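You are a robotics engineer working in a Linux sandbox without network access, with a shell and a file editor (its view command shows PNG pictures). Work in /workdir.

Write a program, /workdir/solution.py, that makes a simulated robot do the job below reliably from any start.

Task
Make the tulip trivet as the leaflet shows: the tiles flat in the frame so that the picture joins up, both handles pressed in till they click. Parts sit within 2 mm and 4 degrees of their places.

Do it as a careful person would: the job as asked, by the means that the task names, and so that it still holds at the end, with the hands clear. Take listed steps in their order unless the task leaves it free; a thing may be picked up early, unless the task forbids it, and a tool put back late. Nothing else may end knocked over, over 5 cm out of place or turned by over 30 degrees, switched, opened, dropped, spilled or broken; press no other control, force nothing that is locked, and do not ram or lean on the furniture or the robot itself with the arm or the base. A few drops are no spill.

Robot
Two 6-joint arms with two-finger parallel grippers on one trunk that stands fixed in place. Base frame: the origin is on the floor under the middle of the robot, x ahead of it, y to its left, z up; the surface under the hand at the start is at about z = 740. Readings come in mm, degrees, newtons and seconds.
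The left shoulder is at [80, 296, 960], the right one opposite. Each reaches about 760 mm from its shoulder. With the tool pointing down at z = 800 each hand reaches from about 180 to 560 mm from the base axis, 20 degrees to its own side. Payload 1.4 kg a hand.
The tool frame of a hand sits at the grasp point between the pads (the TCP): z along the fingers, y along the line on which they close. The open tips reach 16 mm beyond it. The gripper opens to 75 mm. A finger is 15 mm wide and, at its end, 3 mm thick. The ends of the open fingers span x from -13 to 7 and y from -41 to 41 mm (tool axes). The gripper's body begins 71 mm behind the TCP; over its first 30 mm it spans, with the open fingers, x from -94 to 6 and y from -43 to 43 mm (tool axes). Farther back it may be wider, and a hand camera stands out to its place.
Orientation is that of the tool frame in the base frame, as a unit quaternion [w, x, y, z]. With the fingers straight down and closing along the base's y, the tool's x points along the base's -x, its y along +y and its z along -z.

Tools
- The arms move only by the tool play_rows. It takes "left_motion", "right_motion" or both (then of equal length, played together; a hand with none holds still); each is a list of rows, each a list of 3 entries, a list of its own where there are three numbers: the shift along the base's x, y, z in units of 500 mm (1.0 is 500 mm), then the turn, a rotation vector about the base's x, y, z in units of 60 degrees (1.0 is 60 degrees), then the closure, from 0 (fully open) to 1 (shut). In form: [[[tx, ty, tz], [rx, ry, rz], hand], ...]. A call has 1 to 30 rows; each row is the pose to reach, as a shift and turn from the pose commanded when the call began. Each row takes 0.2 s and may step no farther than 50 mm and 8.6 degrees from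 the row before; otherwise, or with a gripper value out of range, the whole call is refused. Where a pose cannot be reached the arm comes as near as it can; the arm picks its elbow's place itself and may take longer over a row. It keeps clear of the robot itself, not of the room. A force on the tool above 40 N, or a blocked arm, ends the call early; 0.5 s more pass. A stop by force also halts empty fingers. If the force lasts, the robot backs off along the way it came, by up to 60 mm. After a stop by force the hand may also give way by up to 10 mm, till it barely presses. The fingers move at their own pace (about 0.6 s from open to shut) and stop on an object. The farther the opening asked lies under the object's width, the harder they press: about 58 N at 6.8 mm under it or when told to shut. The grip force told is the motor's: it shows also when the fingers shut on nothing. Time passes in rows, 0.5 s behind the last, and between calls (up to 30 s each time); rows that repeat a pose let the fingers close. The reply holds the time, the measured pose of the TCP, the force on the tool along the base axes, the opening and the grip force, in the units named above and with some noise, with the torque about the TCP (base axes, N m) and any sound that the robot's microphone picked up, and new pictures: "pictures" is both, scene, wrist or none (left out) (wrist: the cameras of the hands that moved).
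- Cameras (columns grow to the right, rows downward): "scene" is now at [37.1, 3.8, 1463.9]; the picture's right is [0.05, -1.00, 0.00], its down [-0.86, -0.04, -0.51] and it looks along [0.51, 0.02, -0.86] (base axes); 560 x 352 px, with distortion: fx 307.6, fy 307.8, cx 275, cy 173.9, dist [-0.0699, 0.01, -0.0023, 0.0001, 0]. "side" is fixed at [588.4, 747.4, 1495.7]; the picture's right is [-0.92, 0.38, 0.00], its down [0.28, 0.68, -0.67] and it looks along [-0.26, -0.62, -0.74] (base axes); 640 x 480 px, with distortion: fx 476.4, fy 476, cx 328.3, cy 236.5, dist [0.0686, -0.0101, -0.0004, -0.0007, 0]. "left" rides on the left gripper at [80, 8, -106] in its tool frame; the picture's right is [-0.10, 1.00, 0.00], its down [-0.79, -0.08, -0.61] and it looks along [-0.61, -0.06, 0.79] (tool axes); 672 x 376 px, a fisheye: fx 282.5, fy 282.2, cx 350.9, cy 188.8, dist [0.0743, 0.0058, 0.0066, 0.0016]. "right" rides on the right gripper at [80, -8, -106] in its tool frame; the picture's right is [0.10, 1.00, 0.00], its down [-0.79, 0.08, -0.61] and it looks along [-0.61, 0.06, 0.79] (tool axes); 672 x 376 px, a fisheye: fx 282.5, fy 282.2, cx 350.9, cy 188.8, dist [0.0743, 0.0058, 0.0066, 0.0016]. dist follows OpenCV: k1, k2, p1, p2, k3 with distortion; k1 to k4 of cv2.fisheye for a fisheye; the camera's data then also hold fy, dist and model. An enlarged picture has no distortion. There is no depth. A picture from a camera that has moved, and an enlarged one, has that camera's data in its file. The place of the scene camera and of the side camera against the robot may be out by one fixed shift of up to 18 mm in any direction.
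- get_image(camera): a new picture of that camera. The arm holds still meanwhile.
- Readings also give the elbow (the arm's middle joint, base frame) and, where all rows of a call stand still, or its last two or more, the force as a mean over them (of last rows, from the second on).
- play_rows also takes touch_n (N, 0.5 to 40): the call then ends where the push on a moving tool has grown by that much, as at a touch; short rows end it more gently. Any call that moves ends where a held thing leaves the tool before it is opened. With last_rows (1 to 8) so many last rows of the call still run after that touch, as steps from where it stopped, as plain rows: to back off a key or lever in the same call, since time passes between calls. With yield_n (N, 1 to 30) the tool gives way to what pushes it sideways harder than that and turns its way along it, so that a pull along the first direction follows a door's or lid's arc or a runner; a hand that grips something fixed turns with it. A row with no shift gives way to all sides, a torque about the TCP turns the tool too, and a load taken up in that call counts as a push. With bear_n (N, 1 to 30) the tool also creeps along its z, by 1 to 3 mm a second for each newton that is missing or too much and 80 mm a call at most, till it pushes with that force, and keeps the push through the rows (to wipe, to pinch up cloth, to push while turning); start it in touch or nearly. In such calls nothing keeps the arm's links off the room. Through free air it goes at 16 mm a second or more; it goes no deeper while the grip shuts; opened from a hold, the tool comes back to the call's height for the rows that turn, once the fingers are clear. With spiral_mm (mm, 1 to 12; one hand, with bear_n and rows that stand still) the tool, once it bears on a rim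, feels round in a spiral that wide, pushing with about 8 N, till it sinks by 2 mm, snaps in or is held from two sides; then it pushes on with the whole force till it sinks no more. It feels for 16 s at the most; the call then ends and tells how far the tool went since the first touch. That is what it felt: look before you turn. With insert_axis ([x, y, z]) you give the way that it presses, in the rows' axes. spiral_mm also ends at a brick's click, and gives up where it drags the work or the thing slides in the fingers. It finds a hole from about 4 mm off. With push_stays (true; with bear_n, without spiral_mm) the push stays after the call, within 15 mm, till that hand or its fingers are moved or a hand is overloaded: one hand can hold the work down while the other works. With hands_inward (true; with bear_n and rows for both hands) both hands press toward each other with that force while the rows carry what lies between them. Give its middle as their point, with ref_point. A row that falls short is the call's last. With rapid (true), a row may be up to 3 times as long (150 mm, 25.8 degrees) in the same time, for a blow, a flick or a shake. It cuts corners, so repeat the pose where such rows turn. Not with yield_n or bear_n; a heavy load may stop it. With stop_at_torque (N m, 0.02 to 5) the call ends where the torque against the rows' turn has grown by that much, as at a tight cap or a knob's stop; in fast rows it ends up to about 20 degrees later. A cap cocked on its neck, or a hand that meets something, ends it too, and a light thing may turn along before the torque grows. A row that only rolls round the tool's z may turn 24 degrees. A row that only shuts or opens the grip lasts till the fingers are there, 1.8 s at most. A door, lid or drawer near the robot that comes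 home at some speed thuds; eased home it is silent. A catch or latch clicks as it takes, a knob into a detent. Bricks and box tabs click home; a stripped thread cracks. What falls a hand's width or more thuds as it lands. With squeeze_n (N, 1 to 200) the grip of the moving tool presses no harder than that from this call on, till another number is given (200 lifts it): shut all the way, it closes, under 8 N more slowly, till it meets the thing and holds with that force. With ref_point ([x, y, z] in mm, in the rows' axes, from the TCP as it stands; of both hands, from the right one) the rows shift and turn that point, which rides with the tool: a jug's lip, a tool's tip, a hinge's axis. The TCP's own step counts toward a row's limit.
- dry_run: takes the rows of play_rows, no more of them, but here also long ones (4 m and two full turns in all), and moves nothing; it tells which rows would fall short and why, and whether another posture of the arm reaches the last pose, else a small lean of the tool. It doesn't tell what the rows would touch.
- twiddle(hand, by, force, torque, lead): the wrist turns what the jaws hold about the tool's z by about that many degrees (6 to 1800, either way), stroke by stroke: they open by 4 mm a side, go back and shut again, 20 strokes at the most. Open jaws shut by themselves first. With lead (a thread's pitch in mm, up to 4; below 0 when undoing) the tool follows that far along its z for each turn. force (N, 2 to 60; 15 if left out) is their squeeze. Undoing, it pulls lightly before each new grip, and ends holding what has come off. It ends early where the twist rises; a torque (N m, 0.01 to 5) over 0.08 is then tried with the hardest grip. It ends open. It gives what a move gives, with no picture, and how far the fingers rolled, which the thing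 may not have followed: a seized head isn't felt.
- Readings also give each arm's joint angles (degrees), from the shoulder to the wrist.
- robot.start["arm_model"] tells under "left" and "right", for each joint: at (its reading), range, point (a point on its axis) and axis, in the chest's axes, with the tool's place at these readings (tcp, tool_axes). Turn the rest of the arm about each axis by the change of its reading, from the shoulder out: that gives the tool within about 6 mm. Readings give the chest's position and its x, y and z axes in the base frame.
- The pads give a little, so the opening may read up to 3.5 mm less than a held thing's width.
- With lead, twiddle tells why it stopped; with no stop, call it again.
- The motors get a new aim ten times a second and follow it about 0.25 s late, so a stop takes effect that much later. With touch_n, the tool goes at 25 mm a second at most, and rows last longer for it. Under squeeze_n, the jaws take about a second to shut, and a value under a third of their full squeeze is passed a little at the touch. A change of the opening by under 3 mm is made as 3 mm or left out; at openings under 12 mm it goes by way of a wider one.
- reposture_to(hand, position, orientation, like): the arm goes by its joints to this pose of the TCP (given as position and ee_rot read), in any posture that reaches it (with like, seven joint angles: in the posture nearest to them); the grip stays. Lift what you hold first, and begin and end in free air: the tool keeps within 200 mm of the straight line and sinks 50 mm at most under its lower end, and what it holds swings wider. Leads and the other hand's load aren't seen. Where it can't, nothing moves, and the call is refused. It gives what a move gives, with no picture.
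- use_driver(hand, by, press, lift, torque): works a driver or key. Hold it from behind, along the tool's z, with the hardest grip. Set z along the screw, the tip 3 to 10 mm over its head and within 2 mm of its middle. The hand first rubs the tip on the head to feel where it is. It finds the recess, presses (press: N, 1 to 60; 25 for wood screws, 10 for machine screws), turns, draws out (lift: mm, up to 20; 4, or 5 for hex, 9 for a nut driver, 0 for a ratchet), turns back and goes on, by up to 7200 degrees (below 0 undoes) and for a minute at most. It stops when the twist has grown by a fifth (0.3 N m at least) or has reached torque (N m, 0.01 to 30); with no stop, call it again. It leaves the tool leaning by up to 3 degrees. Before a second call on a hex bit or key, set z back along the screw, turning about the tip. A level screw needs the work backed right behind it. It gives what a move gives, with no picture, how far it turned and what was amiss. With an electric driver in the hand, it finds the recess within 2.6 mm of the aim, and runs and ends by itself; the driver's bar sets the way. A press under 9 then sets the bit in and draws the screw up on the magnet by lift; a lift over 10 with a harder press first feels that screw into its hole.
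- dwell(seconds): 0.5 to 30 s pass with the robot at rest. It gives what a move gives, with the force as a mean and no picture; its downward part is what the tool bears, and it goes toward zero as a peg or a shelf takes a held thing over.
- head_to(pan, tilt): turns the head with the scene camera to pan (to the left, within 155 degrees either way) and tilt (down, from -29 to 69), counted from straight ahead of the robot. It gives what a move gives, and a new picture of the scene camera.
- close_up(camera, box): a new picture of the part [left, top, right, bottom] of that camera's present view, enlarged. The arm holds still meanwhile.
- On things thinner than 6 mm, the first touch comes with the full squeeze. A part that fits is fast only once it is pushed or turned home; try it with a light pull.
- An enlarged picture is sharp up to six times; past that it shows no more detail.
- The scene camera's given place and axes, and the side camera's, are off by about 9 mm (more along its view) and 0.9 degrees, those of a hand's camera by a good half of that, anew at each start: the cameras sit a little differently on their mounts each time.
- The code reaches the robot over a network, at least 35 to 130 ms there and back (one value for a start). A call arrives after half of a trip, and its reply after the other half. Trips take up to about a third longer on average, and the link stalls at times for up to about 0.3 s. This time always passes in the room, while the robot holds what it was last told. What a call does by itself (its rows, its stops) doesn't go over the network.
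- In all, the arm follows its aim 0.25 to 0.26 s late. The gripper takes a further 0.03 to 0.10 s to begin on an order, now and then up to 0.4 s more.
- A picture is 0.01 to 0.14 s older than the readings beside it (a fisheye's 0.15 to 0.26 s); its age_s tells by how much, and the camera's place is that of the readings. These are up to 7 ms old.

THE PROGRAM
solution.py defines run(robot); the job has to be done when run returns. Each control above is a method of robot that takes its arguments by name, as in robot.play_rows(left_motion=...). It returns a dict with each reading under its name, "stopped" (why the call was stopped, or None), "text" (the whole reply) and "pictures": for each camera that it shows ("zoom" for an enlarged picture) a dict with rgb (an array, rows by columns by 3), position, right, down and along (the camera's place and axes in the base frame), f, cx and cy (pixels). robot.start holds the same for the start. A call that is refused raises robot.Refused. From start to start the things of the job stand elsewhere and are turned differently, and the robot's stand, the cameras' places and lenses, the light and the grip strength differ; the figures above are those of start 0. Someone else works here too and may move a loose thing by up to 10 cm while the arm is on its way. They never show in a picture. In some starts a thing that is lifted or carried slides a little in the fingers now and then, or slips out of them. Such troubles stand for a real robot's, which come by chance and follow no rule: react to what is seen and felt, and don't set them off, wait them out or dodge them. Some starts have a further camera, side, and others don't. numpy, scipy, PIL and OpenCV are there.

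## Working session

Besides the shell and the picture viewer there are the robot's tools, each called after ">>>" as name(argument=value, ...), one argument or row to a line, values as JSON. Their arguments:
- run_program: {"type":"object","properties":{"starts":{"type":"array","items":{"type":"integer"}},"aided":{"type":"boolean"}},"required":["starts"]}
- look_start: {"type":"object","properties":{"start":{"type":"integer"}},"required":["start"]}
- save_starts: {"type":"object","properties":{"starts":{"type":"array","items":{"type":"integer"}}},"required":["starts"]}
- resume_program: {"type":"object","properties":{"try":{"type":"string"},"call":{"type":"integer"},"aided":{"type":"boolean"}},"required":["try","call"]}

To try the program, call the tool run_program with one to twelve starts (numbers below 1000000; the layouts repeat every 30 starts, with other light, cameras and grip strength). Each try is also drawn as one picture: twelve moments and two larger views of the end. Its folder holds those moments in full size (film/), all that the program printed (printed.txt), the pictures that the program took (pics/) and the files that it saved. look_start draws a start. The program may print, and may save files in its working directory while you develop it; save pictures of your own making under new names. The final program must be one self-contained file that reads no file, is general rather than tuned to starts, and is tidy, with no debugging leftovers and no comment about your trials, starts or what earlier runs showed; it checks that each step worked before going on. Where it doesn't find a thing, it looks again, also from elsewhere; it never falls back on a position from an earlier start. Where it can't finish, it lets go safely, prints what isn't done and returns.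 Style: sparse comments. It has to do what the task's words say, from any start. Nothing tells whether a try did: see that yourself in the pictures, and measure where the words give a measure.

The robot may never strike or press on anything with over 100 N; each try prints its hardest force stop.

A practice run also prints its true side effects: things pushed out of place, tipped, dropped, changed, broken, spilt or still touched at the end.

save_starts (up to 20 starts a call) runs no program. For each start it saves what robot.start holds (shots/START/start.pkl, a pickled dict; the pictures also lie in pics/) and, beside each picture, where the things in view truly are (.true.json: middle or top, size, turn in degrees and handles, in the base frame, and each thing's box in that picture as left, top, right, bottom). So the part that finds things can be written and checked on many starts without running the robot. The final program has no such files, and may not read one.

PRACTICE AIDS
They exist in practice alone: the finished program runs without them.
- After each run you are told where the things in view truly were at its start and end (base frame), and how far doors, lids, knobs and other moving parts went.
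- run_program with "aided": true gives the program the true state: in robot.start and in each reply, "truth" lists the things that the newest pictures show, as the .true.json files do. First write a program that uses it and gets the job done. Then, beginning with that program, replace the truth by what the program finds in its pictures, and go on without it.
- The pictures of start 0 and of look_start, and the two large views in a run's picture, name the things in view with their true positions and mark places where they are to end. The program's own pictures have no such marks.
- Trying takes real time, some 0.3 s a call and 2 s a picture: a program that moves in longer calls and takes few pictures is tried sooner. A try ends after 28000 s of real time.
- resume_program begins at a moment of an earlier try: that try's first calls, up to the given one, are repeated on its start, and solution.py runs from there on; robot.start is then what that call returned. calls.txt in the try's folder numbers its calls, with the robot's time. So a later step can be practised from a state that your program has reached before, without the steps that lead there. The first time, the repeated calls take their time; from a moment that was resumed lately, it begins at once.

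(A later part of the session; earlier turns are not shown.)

```bash
cd /workdir && cat src/rig.py src/job.py src/dbg.py
```

```text
# ---------------------------------------------------------------- the robot: moving and looking

def locate_kit(view, tcp, shift, turn):
    """Fits the kit in a hand camera's view that may be out by so many mm and degrees; (pose, share, stiffness)."""
    K = np.eye(4)
    prior = (K, shift, turn)
    wide = (30, 20, 12, 8, 5, 3, 2, 1.5)
    best = fit_kit([view], K, wide[3:] if shift < 8 else wide, prior, tcp)
    for d in [np.zeros(3)] + list(ring(8) * (3 * shift if shift < 8 else 38)):
        if best[1] > 0.72:
            break
        best = max(best, fit_kit([view], shifted(K, d), wide[1:], prior, tcp), key=lambda fit: fit[1])
    return best


def hull_of(name):
    if name in HANDLES:
        return [box_corners((-36, -4, -14), (36, 4, 4))] + [box_corners(c - [7, 7, 10], c + [7, 7, 16]) for c in COLLARS]
    return [box_corners((-TILE_HALF, -TILE_HALF, -TILE_THICK), (TILE_HALF, TILE_HALF, 0))]


class Rig:
    """Both arms, the cameras, and where each part was last seen."""

    def __init__(self, robot):
        self.robot = robot
        self.arms = [Arm(hand, robot.start) for hand in HANDS]
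        self.parts = {}
        self.reply = robot.start
        self.surveyed = False

    def other(self, arm):
        return self.arms[1 - self.arms.index(arm)]

    def play(self, ways, **options):
        """Plays {arm: commanded poses}; a stop is a setback."""
        ways = {arm: paced(arm.command, poses) for arm, poses in ways.items()}
        count = max(map(len, ways.values()))
        ways = {arm: poses + poses[-1:] * (count - len(poses)) for arm, poses in ways.items()}
        size = -(-count // -(-count // 30))
        for k in range(0, count, size):
            rows = {arm.hand + '_motion': arm.rows(poses[k:k + size]) for arm, poses in ways.items()}
            self.reply = self.robot.play_rows(pictures='none', **rows, **options)
            for arm in self.arms:
                arm.note(self.reply)
            for arm, poses in ways.items():
                arm.command = arm.read if self.reply['stopped'] else poses[k:k + size][-1]
                if arm.load:
                    self.parts[arm.load] = arm.pose @ arm.hold
            if self.reply['stopped']:
                raise Setback(self.reply['stopped'])

    def follow(self, arm, way, goal=None):
        arm.parked = False
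        self.play({arm: arm.commands(way, goal)})
        if goal is not None:
            log('  go', arm.hand, gap(goal, arm.pose), arm.bias)  #DBG
            arm.arrived(goal)

    def reach(self, arm, goal, pace=0.5):
        """A short straight move that ends exactly."""
        self.follow(arm, line(arm.pose, arm.before(goal), pace), goal)

    def route(self, arm, end, margin=12.0):
        """A way to a pose that passes over everything, and no higher than it has to."""
        heights, = relief(self.parts, arm.load, 10)
        skin = gripper_skin(max(arm.opening, 75 * (1 - arm.closure)))
        if arm.load:
            skin = np.concatenate([skin, apply(arm.hold, skin_of(arm.load)[::7])])
        start, shares, best = arm.pose, np.linspace(0, 1, 31), (np.inf, None)
        for tuck, cost in ((0, 0), (40, 8), (80, 16), (130, 24), (None, 60)):
            at = arm.arc(start, end, tuck)
            if at is None or cost > best[0]:
                break
            lacks = [(margin - clearance(heights, T, skin), T[2, 3]) for T in map(at, shares)]
            level = max([z + lack for lack, z in lacks if lack > 0], default=TABLE)
            A, B = (shifted(T, max(level - T[2, 3], 0) * UP) for T in (start, end))
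            cost += max(A[2, 3] - start[2, 3], B[2, 3] - end[2, 3])
            at = arm.arc(A, B, tuck)
            if at and cost < best[0] and (tuck is None or all(arm.strain(at(s), -1.0) < np.inf for s in shares[2:-2])):
                best = (cost, (A, B, at))
        if best[1] is None:
            raise Setback('no way leads there')
        A, B, at = best[1]
        marks = [at(s) for s in shares]
        way = [at(s) for s in eased(30 * max(map(rows_between, marks, marks[1:])))]
        return (line(start, A, 0.5) if A[2, 3] > start[2, 3] else []) + way + (line(B, end, 0.5) if B[2, 3] > end[2, 3] else [])

    def travel(self, arm, goal):
        self.follow(arm, self.route(arm, arm.before(goal)), goal)

    def park(self, *arms):
        ways = {}
        for arm in arms:
            if not arm.parked:
                side = 1 if arm.hand == 'left' else -1
                end = arm.true_pose(arm_joints(arm.hand, pose(rz(40 * side) @ DOWN, [215, 490 * side, 1000])), arm.errors)
                ways[arm] = arm.commands(self.route(arm, end, 30.0))
        if ways:
            self.play(ways)
        for arm in arms:
            arm.parked = True

    def grip(self, arm, opening, **options):
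        arm.closure = 1 - opening / 75
        self.play({arm: [arm.command] * 2}, **options)

    def lift(self, arm, height):
        T = arm.pose
        self.follow(arm, line(T, shifted(T, height * (UP if arm.load else way_out(T))), 0.4))

    def hand_view(self, arm, box=None):
        if box is None:
            picture = self.robot.get_image(camera=arm.hand)['pictures'][arm.hand]
        else:
            picture = self.robot.close_up(camera=arm.hand, box=[int(v) for v in box])['pictures']['zoom']
        view = View(picture, arm.pose @ arm.mount)
        hide_gripper(view, arm.pose, arm.opening)
        return view

    def look(self, arm, shift=4.0, turn=2.0, view=None):
        """A picture from the hand; where it shows the kit, that corrects the arm's model."""
        view = view or self.hand_view(arm)
        bare = view.mask
        for name, T in self.parts.items():
            for corners in hull_of(name):
                hide(view, apply(T, corners))
        K, view.share, stiffness = locate_kit(view, arm.pose[:3, 3], shift, turn)
        log('  kit', arm.hand, view.share, gap(arm.pose, inv(K) @ arm.pose), np.sqrt(np.diag(np.linalg.pinv(stiffness))))  #DBG
        keep('kit', view, K=K, share=view.share, arm=arm, parts=self.parts)  #DBG
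        if view.share > 0.55:
            arm.learn(inv(K) @ arm.pose, stiffness)
        view.T, view.mask = arm.pose @ arm.mount, bare
        return view

    def head_views(self, pan, tilt):
        """A whole view and three enlarged ones, placed by the kit; and the robot's base in the kit's axes."""
        whole = View(self.robot.head_to(pan=pan, tilt=tilt)['pictures']['scene'])
        K = search_kit(whole)
        K, share, _ = fit_kit([whole], K, (8, 4, 2))
        if share < 0.5:
            return [], None
        views = [whole]
        for y in (-310, 0, 310):
            uv = whole.project(box_corners((-230 if y == 0 else -190, y - 205, 0), (160, y + 205, 0)), K)
            box = np.clip([*uv.min(0), *uv.max(0)], 0, [whole.w, whole.h] * 2).astype(int)
            if min(box[2:] - box[:2]) > 40:
                views.append(View(self.robot.close_up(camera='scene', box=box.tolist())['pictures']['zoom'], whole.T))
        K, share, _ = fit_kit(views, K, (4, 2, 2))
        eye, sight = whole.T[:3, 3], K[:3, 3] - whole.T[:3, 3]
        for view in views:
            view.T = inv(K) @ view.T
        return views, inv(pose(rz(yaw_of(K)), eye + sight * (BOARD_HEIGHT - eye[2]) / sight[2]))

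    def calibrate(self, arm):
        """Finds the hand camera's mount from the fingers, and the arm's errors from three sights of the kit."""
        self.park(self.other(arm))
        side = 1 if arm.hand == 'left' else -1
        pivot = apply(arm.base, shoulder(arm.hand))
        mounts, sights, nominal = [], [], arm.mount
        for x, y, z, yaw, lean, opening in ((-85, 205, 115, -12, 5, 60), (-150, 60, 120, 15, 0, 36), (-70, 110, 105, -70, 18, 75),
                                            (-120, 130, 130, -35, 10, 50), (-110, 170, 120, -20, 10, 68), (-130, 90, 140, -45, 15, 42)):
            goal = pose(rz(side * yaw) @ ry(-lean) @ DOWN, [x, side * y, z])
            for _ in range(12):
                if arm.strain(goal, 12.0) < np.inf:
                    break
                goal = shifted(goal, 12 * unit((pivot - goal[:3, 3]) * [1, 1, 0]))
            arm.closure = 1 - opening / 75
            self.travel(arm, goal)
            view = self.hand_view(arm)
            if not mounts or max(share for _, share in mounts) < 0.6:
                middle, half = view.c + np.array([0.03, 0.11]) * view.f, 0.46 * view.f
                zoom = self.hand_view(arm, np.clip([*(middle - half), *(middle + half)], 0, [view.w, view.h] * 2))
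                zoom.mask = None
                mounts.append(fit_fingers([(zoom, arm.opening)], nominal))
                log('  mount', arm.hand, mounts[-1][1], gap(nominal, mounts[-1][0]))  #DBG
                keep('fingers', zoom, mount=mounts[-1][0], nominal=nominal, arm=arm)  #DBG
                if mounts[-1][1] >= max(share for _, share in mounts):
                    arm.mount, sights = mounts[-1][0], []
                    arm.forget()
                view.T = arm.pose @ arm.mount
                hide_gripper(view, arm.pose, arm.opening)
            self.look(arm, *((10.0, 4.0) if sights else (20.0, 5.0)), view)
            if view.share > 0.55:
                sights.append(view.share)
            if len(sights) == 3:
                log('  errors', arm.hand, arm.errors)  #DBG
                return
        if not sights:
            raise Setback('the %s hand does not find the kit' % arm.hand)


# ---------------------------------------------------------------- the job

ORDER = [TILES[k] for k in (1, 0, 2, 4, 3, 5)]
TILE_SQUEEZE = 25


class Job(Rig):

    def survey(self):
        """Parks the arms and finds the parts with the head camera, from other angles too while any is missing."""
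        self.park(*self.arms)
        found = {}
        for pan, tilt in ((0, 58), (14, 52), (-14, 52), (0, 66)):
            views, base = self.head_views(pan, tilt)
            if not views:
                continue
            if not self.surveyed:
                self.arms[0].base = self.arms[1].base = base
                self.surveyed = True
            found.update(find_tiles(views, [name for name in TILES if name not in found]))
            tiles = [found[name] for name in TILES if name in found]
            if HANDLES[1] not in found:
                found.update(zip(HANDLES, [T for _, T in find_handles(views, tiles, 2)]))
            if len(found) == len(TILES + HANDLES):
                break
        self.parts = found
        log('survey', {n[:6]: (T[:3, 3].round().tolist(), round(tilt_of(T))) for n, T in found.items()})  #DBG

    def spot(self, view, name, T, radius=0):
        """A part's pose in a view, near where it is expected; None where it is not there."""
        if name in HANDLES:
            M, share, _ = fit_handle(view, T)
            if radius:
                share, M = max((share, M), identify_handle(view, middle_of(name, T), radius), key=lambda f: f[0])
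            keep('handle', view, name=name, T=T, M=M, share=share)  #DBG
            return M if share > 0.6 else None
        M, alike = fit_tile(view, name, T)
        if alike < 0.8:
            M, alike = fit_tile(view, name, match_tile(view, [name], T, max(radius, 12), range(-16, 17, 8), LEVEL)[2])
        if alike < 0.7 and radius:
            alike, _, M = identify_tile(view, [name], T[:3, 3], radius)
            if M is not None:
                M, alike = fit_tile(view, name, M)
        keep('tile', view, name=name, T=T, M=M, share=alike)  #DBG
        log('  spot', name, alike, None if M is None else gap(T, M))  #DBG
        return M if alike > 0.62 else None

    def sight(self, arm, name, radius=0):
        """Looks from the hand and notes where a part is."""
        view = self.look(arm)
        T = self.spot(view, name, arm.pose @ arm.hold if arm.load == name else self.parts[name], radius)
        if T is None:
            raise Setback('the %s is not where it was' % name)
        self.parts[name] = T
        if arm.load == name:
            arm.hold = inv(arm.pose) @ T
        return view

    def pick(self, name, planner):
        """Takes a part up; gives the plan that was followed."""
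        looked = False
        for _ in range(5):
            plan = planner(name, self.parts, self.arms)
            if plan is None:
                raise Setback('no grip reaches the %s' % name)
            log('plan', name, plan.arm.hand, plan.cost, plan.opening, 'lean', 180 - tilt_of(plan.grip), plan.rest is not None)  #DBG
            arm, goal = plan.arm, self.parts[name] @ plan.grip
            above = shifted(goal, STAND_OFF * way_out(goal))
            if looked and rows_between(arm.pose, above) < 1.7 and abs(arm.opening - plan.opening) < 10:
                break
            self.park(self.other(arm))
            arm.closure = 1 - plan.opening / 75
            self.travel(arm, above)
            self.sight(arm, name, 45)
            looked = True
        else:
            raise Setback('the %s does not hold still' % name)
        arm.closure = 1 - plan.opening / 75
        self.follow(arm, line(arm.pose, above, 0.5) + line(above, arm.before(goal), 0.5), goal)
        for attempt in range(4):
            self.sight(arm, name)
            goal = self.parts[name] @ plan.grip
            shift, turn = gap(goal, arm.pose)
            log('  at grip', shift, turn)  #DBG
            if np.linalg.norm(shift[:2]) < 2.2 and abs(shift[2]) < 0.9 + 0.3 * attempt and np.linalg.norm(turn) < 3:
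                break
            if attempt == 3 or np.linalg.norm(shift) > 12:
                raise Setback('the fingers do not get round the %s' % name)
            self.reach(arm, goal)
        self.grip(arm, 0, squeeze_n=TILE_SQUEEZE)
        log('  gripped', arm.opening, self.reply[arm.hand + '_grip_force'])  #DBG
        if not 49 < arm.opening < 57:
            raise Setback('the fingers missed the %s' % name)
        arm.load, arm.hold = name, inv(arm.pose) @ self.parts[name]
        return plan

    def let_go(self, arm, opening):
        arm.load = None
        self.grip(arm, opening)
        self.lift(arm, 30)

    def put_down(self, arm, rest):
        name = arm.load
        self.travel(arm, shifted(rest, 12 * UP) @ inv(arm.hold))
        self.sight(arm, name)
        self.reach(arm, rest @ inv(arm.hold))
        self.let_go(arm, 64)
        self.parts[name] = pose(rz(yaw_of(rest)), [*rest[:2, 3], TABLE + TILE_THICK])

    def seat_tile(self, arm):
        name = arm.load
        hover = hover_of(name)
        self.travel(arm, shifted(hover, 8 * UP) @ inv(arm.hold))
        self.sight(arm, name)
        for attempt in range(7):
            self.reach(arm, hover @ inv(arm.hold))
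            self.sight(arm, name)
            shift, turn = gap(hover, self.parts[name])
            log('  at hover', shift, turn)  #DBG
            if np.abs(shift[:2]).max() + 0.47 * abs(turn[2]) < 0.6 + 0.1 * attempt and abs(shift[2]) < 1.5:
                break
        self.let_go(arm, TILE_LET_GO)
        self.parts[name] = seat_of(name)
        self.sight(arm, name)
        log('SEAT', name, attempt, gap(seat_of(name), self.parts[name]))  #DBG

    def seated(self, name):
        if name not in self.parts:
            return False
        shift, turn = gap(seat_of(name), self.parts[name])
        return np.abs(shift).max() < 1.8 and np.linalg.norm(turn) < 3

    def run(self):
        self.survey()
        for arm in self.arms:
            self.calibrate(arm)
        for name in ORDER:
            for _ in range(3):
                if name in self.parts and not self.seated(name):
                    plan = self.pick(name, plan_tile)
                    if plan.rest is None:
                        self.seat_tile(plan.arm)
                    else:
                        self.put_down(plan.arm, plan.rest)
        self.park(*self.arms)


def run(robot):
    Job(robot).run()


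import pickle, time as _time, traceback
_LOG, _KEPT, _T0 = open('log.txt', 'w'), [], _time.time()
def _fmt(x):
    if isinstance(x, (tuple, list)): return ' '.join(map(_fmt, x))
    if isinstance(x, np.ndarray): return '[' + ' '.join('%.1f' % v if abs(v) >= 3 else '%.2f' % v for v in x.ravel()) + ']'
    if isinstance(x, (float, np.floating)): return '%.2f' % x
    return str(x)
def log(*a):
    t = _fmt(a); _LOG.write('%3d %3d %s\n' % (_CALLS[0], len(_KEPT), t)); _LOG.flush()
    if t[:1].isupper(): print(t)
def keep(tag, view, arm=None, **k):
    if not hasattr(view, 'png'): view.png = cv2.imencode('.png', view.rgb.astype(np.uint8))[1]
    _KEPT.append(dict(tag=tag, png=view.png, f=view.f, c=view.c, dist=view.dist, fisheye=view.fisheye, cam=view.T.copy(), mask=None if view.mask is None else np.packbits(view.mask),
        arm=arm and dict(hand=arm.hand, q=arm.q, pose=arm.pose, mount=arm.mount, opening=arm.opening, load=arm.load, base=arm.base, errors=arm.errors), **{n: dict(v) if isinstance(v, dict) else v for n, v in k.items()}))
_CALLS = [0]
class _Spy:
    def __init__(s, r): s._r = r
    def __getattr__(s, n):
        f = getattr(s._r, n)
        if n in ('start', 'Refused'): return f
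        def g(**k):
            _CALLS[0] += 1; r = f(**k)
            if r.get('stopped') or 'sound' in r.get('text', '') or 'short' in r.get('text', '') or 'hear' in r.get('text', ''): log('  reply', n, r.get('stopped'), [l for l in r['text'].split('\n') if not l.startswith(('left_', 'right_', 'chest', 'head '))])
            return r
        return g
_run = run
def run(robot):
    try: _run(_Spy(robot))
    except Exception: log('Crash', traceback.format_exc()[-700:])
    finally:
        log('End: calls', _CALLS[0], 'real', round(_time.time() - _T0), 'cpu', round(_time.process_time())); pickle.dump(_KEPT, open('kept.pkl', 'wb'))
```

```bash
cd /workdir && cat src/site.py src/plan.py
```

```text
# ---------------------------------------------------------------- keeping clear

MAP_LOW, MAP_SIZE = np.array([-420, -780]), (840, 1560)
LEAFLET_FOOT, LEAFLET_SLOPE, LEAFLET_HALF = 155.0, 1.75, 320.0


def box_skin(low, high, step):
    axes = [np.linspace(a, b, int((b - a) / step) + 2) for a, b in zip(low, high)]
    pts = np.stack(np.meshgrid(*axes), -1).reshape(-1, 3)
    return pts[((pts == low) | (pts == high)).any(1)]


def finger_skin():
    pts = []
    for z in (15.9, 15.2, 13.7, 11.5, 9, 6, 3, 0, -4, -9, -15, -22, -30, -40, -50, -60):
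        back = np.interp(z, [-60, -25.75, 1.35, 13.7, 15.2, 15.9], [-75, -40.1, -16.2, -5.5, -3.4, 0.0])
        thick = np.interp(z, [-60, -44.8, -11.4, 0.15, 15.9], [28, 22, 7.7, 5.6, 2.8])
        pts += [[x, y, z] for x in np.linspace(back, 6.85, 7) for y in (0, thick)]
    return np.array(pts)


FINGER_SKIN = finger_skin()
BODY_SKIN = np.concatenate([box_skin((-98, -50, -101), (10, 50, -66), 16), box_skin((-102, -58, -200), (14, 58, -101), 24),
                            box_skin((52, -42, -142), (114, 42, -86), 16)])
TILE_SKIN = box_skin((-TILE_HALF, -TILE_HALF, -TILE_THICK), (TILE_HALF, TILE_HALF, 0), 1.4)
BALL = unit(box_skin((-1, -1, -1), (1, 1, 1), 0.9))
HANDLE_SKIN = np.concatenate([(SPINE[:, None] + SPINE_RADIUS[:, None, None] * BALL).reshape(-1, 3)] +
                             [(COLLARS[:, None] + r * ring(30) + z * UP).reshape(-1, 3) for r, z in ((7, 0), (5, 0), (5.5, 2.5))])


def skin_of(name):
    return HANDLE_SKIN if name in HANDLES else TILE_SKIN


def gripper_skin(opening):
    return np.concatenate([finger_points(FINGER_SKIN, opening, 1), finger_points(FINGER_SKIN, opening, -1), BODY_SKIN])


def fixed_heights():
    x, y = np.meshgrid(*(np.arange(n) + low for n, low in zip(MAP_SIZE, MAP_LOW)), indexing='ij')
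    heights = np.clip(TABLE + (x - LEAFLET_FOOT) * LEAFLET_SLOPE * (np.abs(y) < LEAFLET_HALF), TABLE, 270).astype(np.float32)
    heights[(np.abs(x) <= BOARD[0]) & (np.abs(y) <= BOARD[1])] = 0.0
    heights[(np.abs(np.abs(x) - FRAME[0] + 4) <= 13) & (np.abs(np.abs(y) - FRAME[1] + 4) <= 13)] = 9.0
    heights[(np.abs(x) <= FRAME[0]) & (np.abs(y) <= FRAME[1])] = FRAME_TOP
    for cx, cy in HOLDERS_AT:
        heights[(np.abs(x - cx) <= HOLDER[0]) & (np.abs(y - cy) <= HOLDER[1])] = HOLDER_TOP
    return heights


FIXED_HEIGHTS = fixed_heights()


def cells(pts):
    return tuple(np.clip(np.rint(pts[:, :2] - MAP_LOW).astype(int), 0, np.subtract(MAP_SIZE, 1)).T)


def relief(parts, without, *spreads):
    """Height maps of everything but one part, with each thing widened by so many mm."""
    heights = FIXED_HEIGHTS.copy()
    for name, T in parts.items():
        if name != without:
            pts = apply(T, skin_of(name))
            np.maximum.at(heights, cells(pts), pts[:, 2])
    return [cv2.dilate(heights, cv2.getStructuringElement(cv2.MORPH_ELLIPSE, (2 * s + 1,) * 2)) for s in spreads]


def clearance(heights, T, skin):
    pts = apply(T, skin)
    return float((pts[:, 2] - heights[cells(pts)]).min())


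def way_out(T):
    """The direction nearest to up in which open fingers leave what is between them."""
    return unit(UP - T[:3, 1] * T[2, 1])


def crowding(maps, T, opening):
    """Zero where the gripper has room at this pose and on its way in, infinite where it has none."""
    skin = gripper_skin(opening)
    for heights, cost in zip(maps, (0.0, 1.0, 3.0)):
        if all(clearance(heights, shifted(T, d * way_out(T)), skin) > 0.4 for d in (0, 7, 18)):
            return cost
    return np.inf


# ---------------------------------------------------------------- choosing grips

Plan = namedtuple('Plan', 'cost arm grip opening rest')
SPREADS, STAND_OFF = (7, 4, 2), 42.0
BITE, HOVER, TILE_LET_GO = 5.0, 6.0, 61.0
PAD = np.array([0.5, 0.0, 13.5])
RESTS = [(290.0, y) for y in (0.0, 90.0, -90.0, 180.0, -180.0)]


def tile_grip(side, lean, slide):
    """The tool in a tile's axes: the fingertips take the upper half of two opposite faces."""
    R = ry(-lean) @ DOWN
    return pose(rz(90 * side)) @ pose(R, [slide - (R @ PAD)[0], 0, -BITE - (FINGER @ R.T)[:, 2].min()])


TILE_GRIPS = [((abs(lean - 5) / 20) ** 3 + (slide / 9) ** 2, tile_grip(side, lean, slide), slide)
              for side in range(4) for lean in range(-30, 51, 10) for slide in (0, 8, -8, 16, -16)]


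def hover_of(name):
    return shifted(seat_of(name), HOVER * UP)


def pick_cost(arm, T, opening, maps):
    cost = arm.strain(T)
    if cost < np.inf:
        cost += arm.strain(shifted(T, STAND_OFF * way_out(T)), 1.0) / 4 + crowding(maps, T, opening)
    return cost + min(rows_between(arm.pose, shifted(T, STAND_OFF * way_out(T))) / 8, 0.4)


def put_cost(arm, T, opening, maps):
    cost = arm.strain(T)
    return cost + crowding(maps[1:], T, opening) if cost < np.inf else cost


def free_rests(arm, maps):
    """Level poses on the bare table, with room for the fingers all round."""
    spots = [apply(arm.base, [x, y, 0])[:2] for x, y in RESTS]
    area = box_skin((-48, -48, 1), (48, 48, 2), 5.0)
    spots = [p for p in spots if clearance(maps[0], pose(None, [*p, TABLE]), area) > 0]
    return [pose(rz(yaw), [*p, TABLE]) for p in spots[:3] for yaw in range(-180, 180, 20)]


def set_down(name, T, grip, tip):
    """A part's pose just over the table, tipped about the line on which the fingers close."""
    R = rot(tip * (T @ grip)[:3, 1]) @ T[:3, :3]
    return pose(R, [T[0, 3], T[1, 3], TABLE + 1.5 - (skin_of(name) @ R[2]).min()])


def plan_rest(name, picks, rests, maps, opening):
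    """The cheapest of the picks that can put a part down in one of the (cost, pose) rests."""
    best = Plan(np.inf, None, None, None, None)
    for tip in (0, 12, -12, 24, -24):
        for pick in picks:
            for later, T in rests:
                cost = pick.cost + later + 3.0 + abs(tip) / 6
                if cost < best.cost:
                    rest = set_down(name, T, pick.grip, tip)
                    cost += put_cost(pick.arm, rest @ pick.grip, opening, maps)
                    if cost < best.cost:
                        best = pick._replace(cost=cost, rest=rest)
    return best


def tile_rests(name, arms, maps):
    """(cost, pose) of rests, by how easily the tile goes from there to its seat."""
    lasts = [(cost + put_cost(arm, hover_of(name) @ grip, TILE_LET_GO, maps), arm, grip)
             for arm in arms for cost, grip, slide in TILE_GRIPS if slide == 0]
    lasts = sorted((last for last in lasts if last[0] < np.inf), key=lambda last: last[0])[:14]
    rests = [shifted(T, TILE_THICK * UP) for T in free_rests(arms[0], maps)]
    return sorted(((min([cost + arm.strain(T @ grip) for cost, arm, grip in lasts] + [12.0]), T) for T in rests), key=lambda r: r[0])


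def plan_tile(name, parts, arms, aside=False):
    """How to take a tile to its seat, or, where no one grip does both, to a rest on the table first."""
    maps = relief(parts, name, *SPREADS)
    picks = [Plan(cost + extra + pick_cost(arm, parts[name] @ grip, opening, maps), arm, grip, opening, None)
             for arm in arms for cost, grip, _ in TILE_GRIPS for opening, extra in ((67.0, 0.0), (60.0, 1.2))]
    picks = sorted((p for p in picks if p.cost < np.inf), key=lambda p: p.cost)
    plans = [p._replace(cost=p.cost + put_cost(p.arm, hover_of(name) @ p.grip, TILE_LET_GO, maps)) for p in picks if not aside]
    if picks and min([p.cost for p in plans] + [np.inf]) > picks[0].cost + 3.0:
        plans.append(plan_rest(name, picks[:25], tile_rests(name, arms, maps), maps, TILE_LET_GO))
    return min((p for p in plans if p.cost < np.inf), key=lambda p: p.cost, default=None)
```

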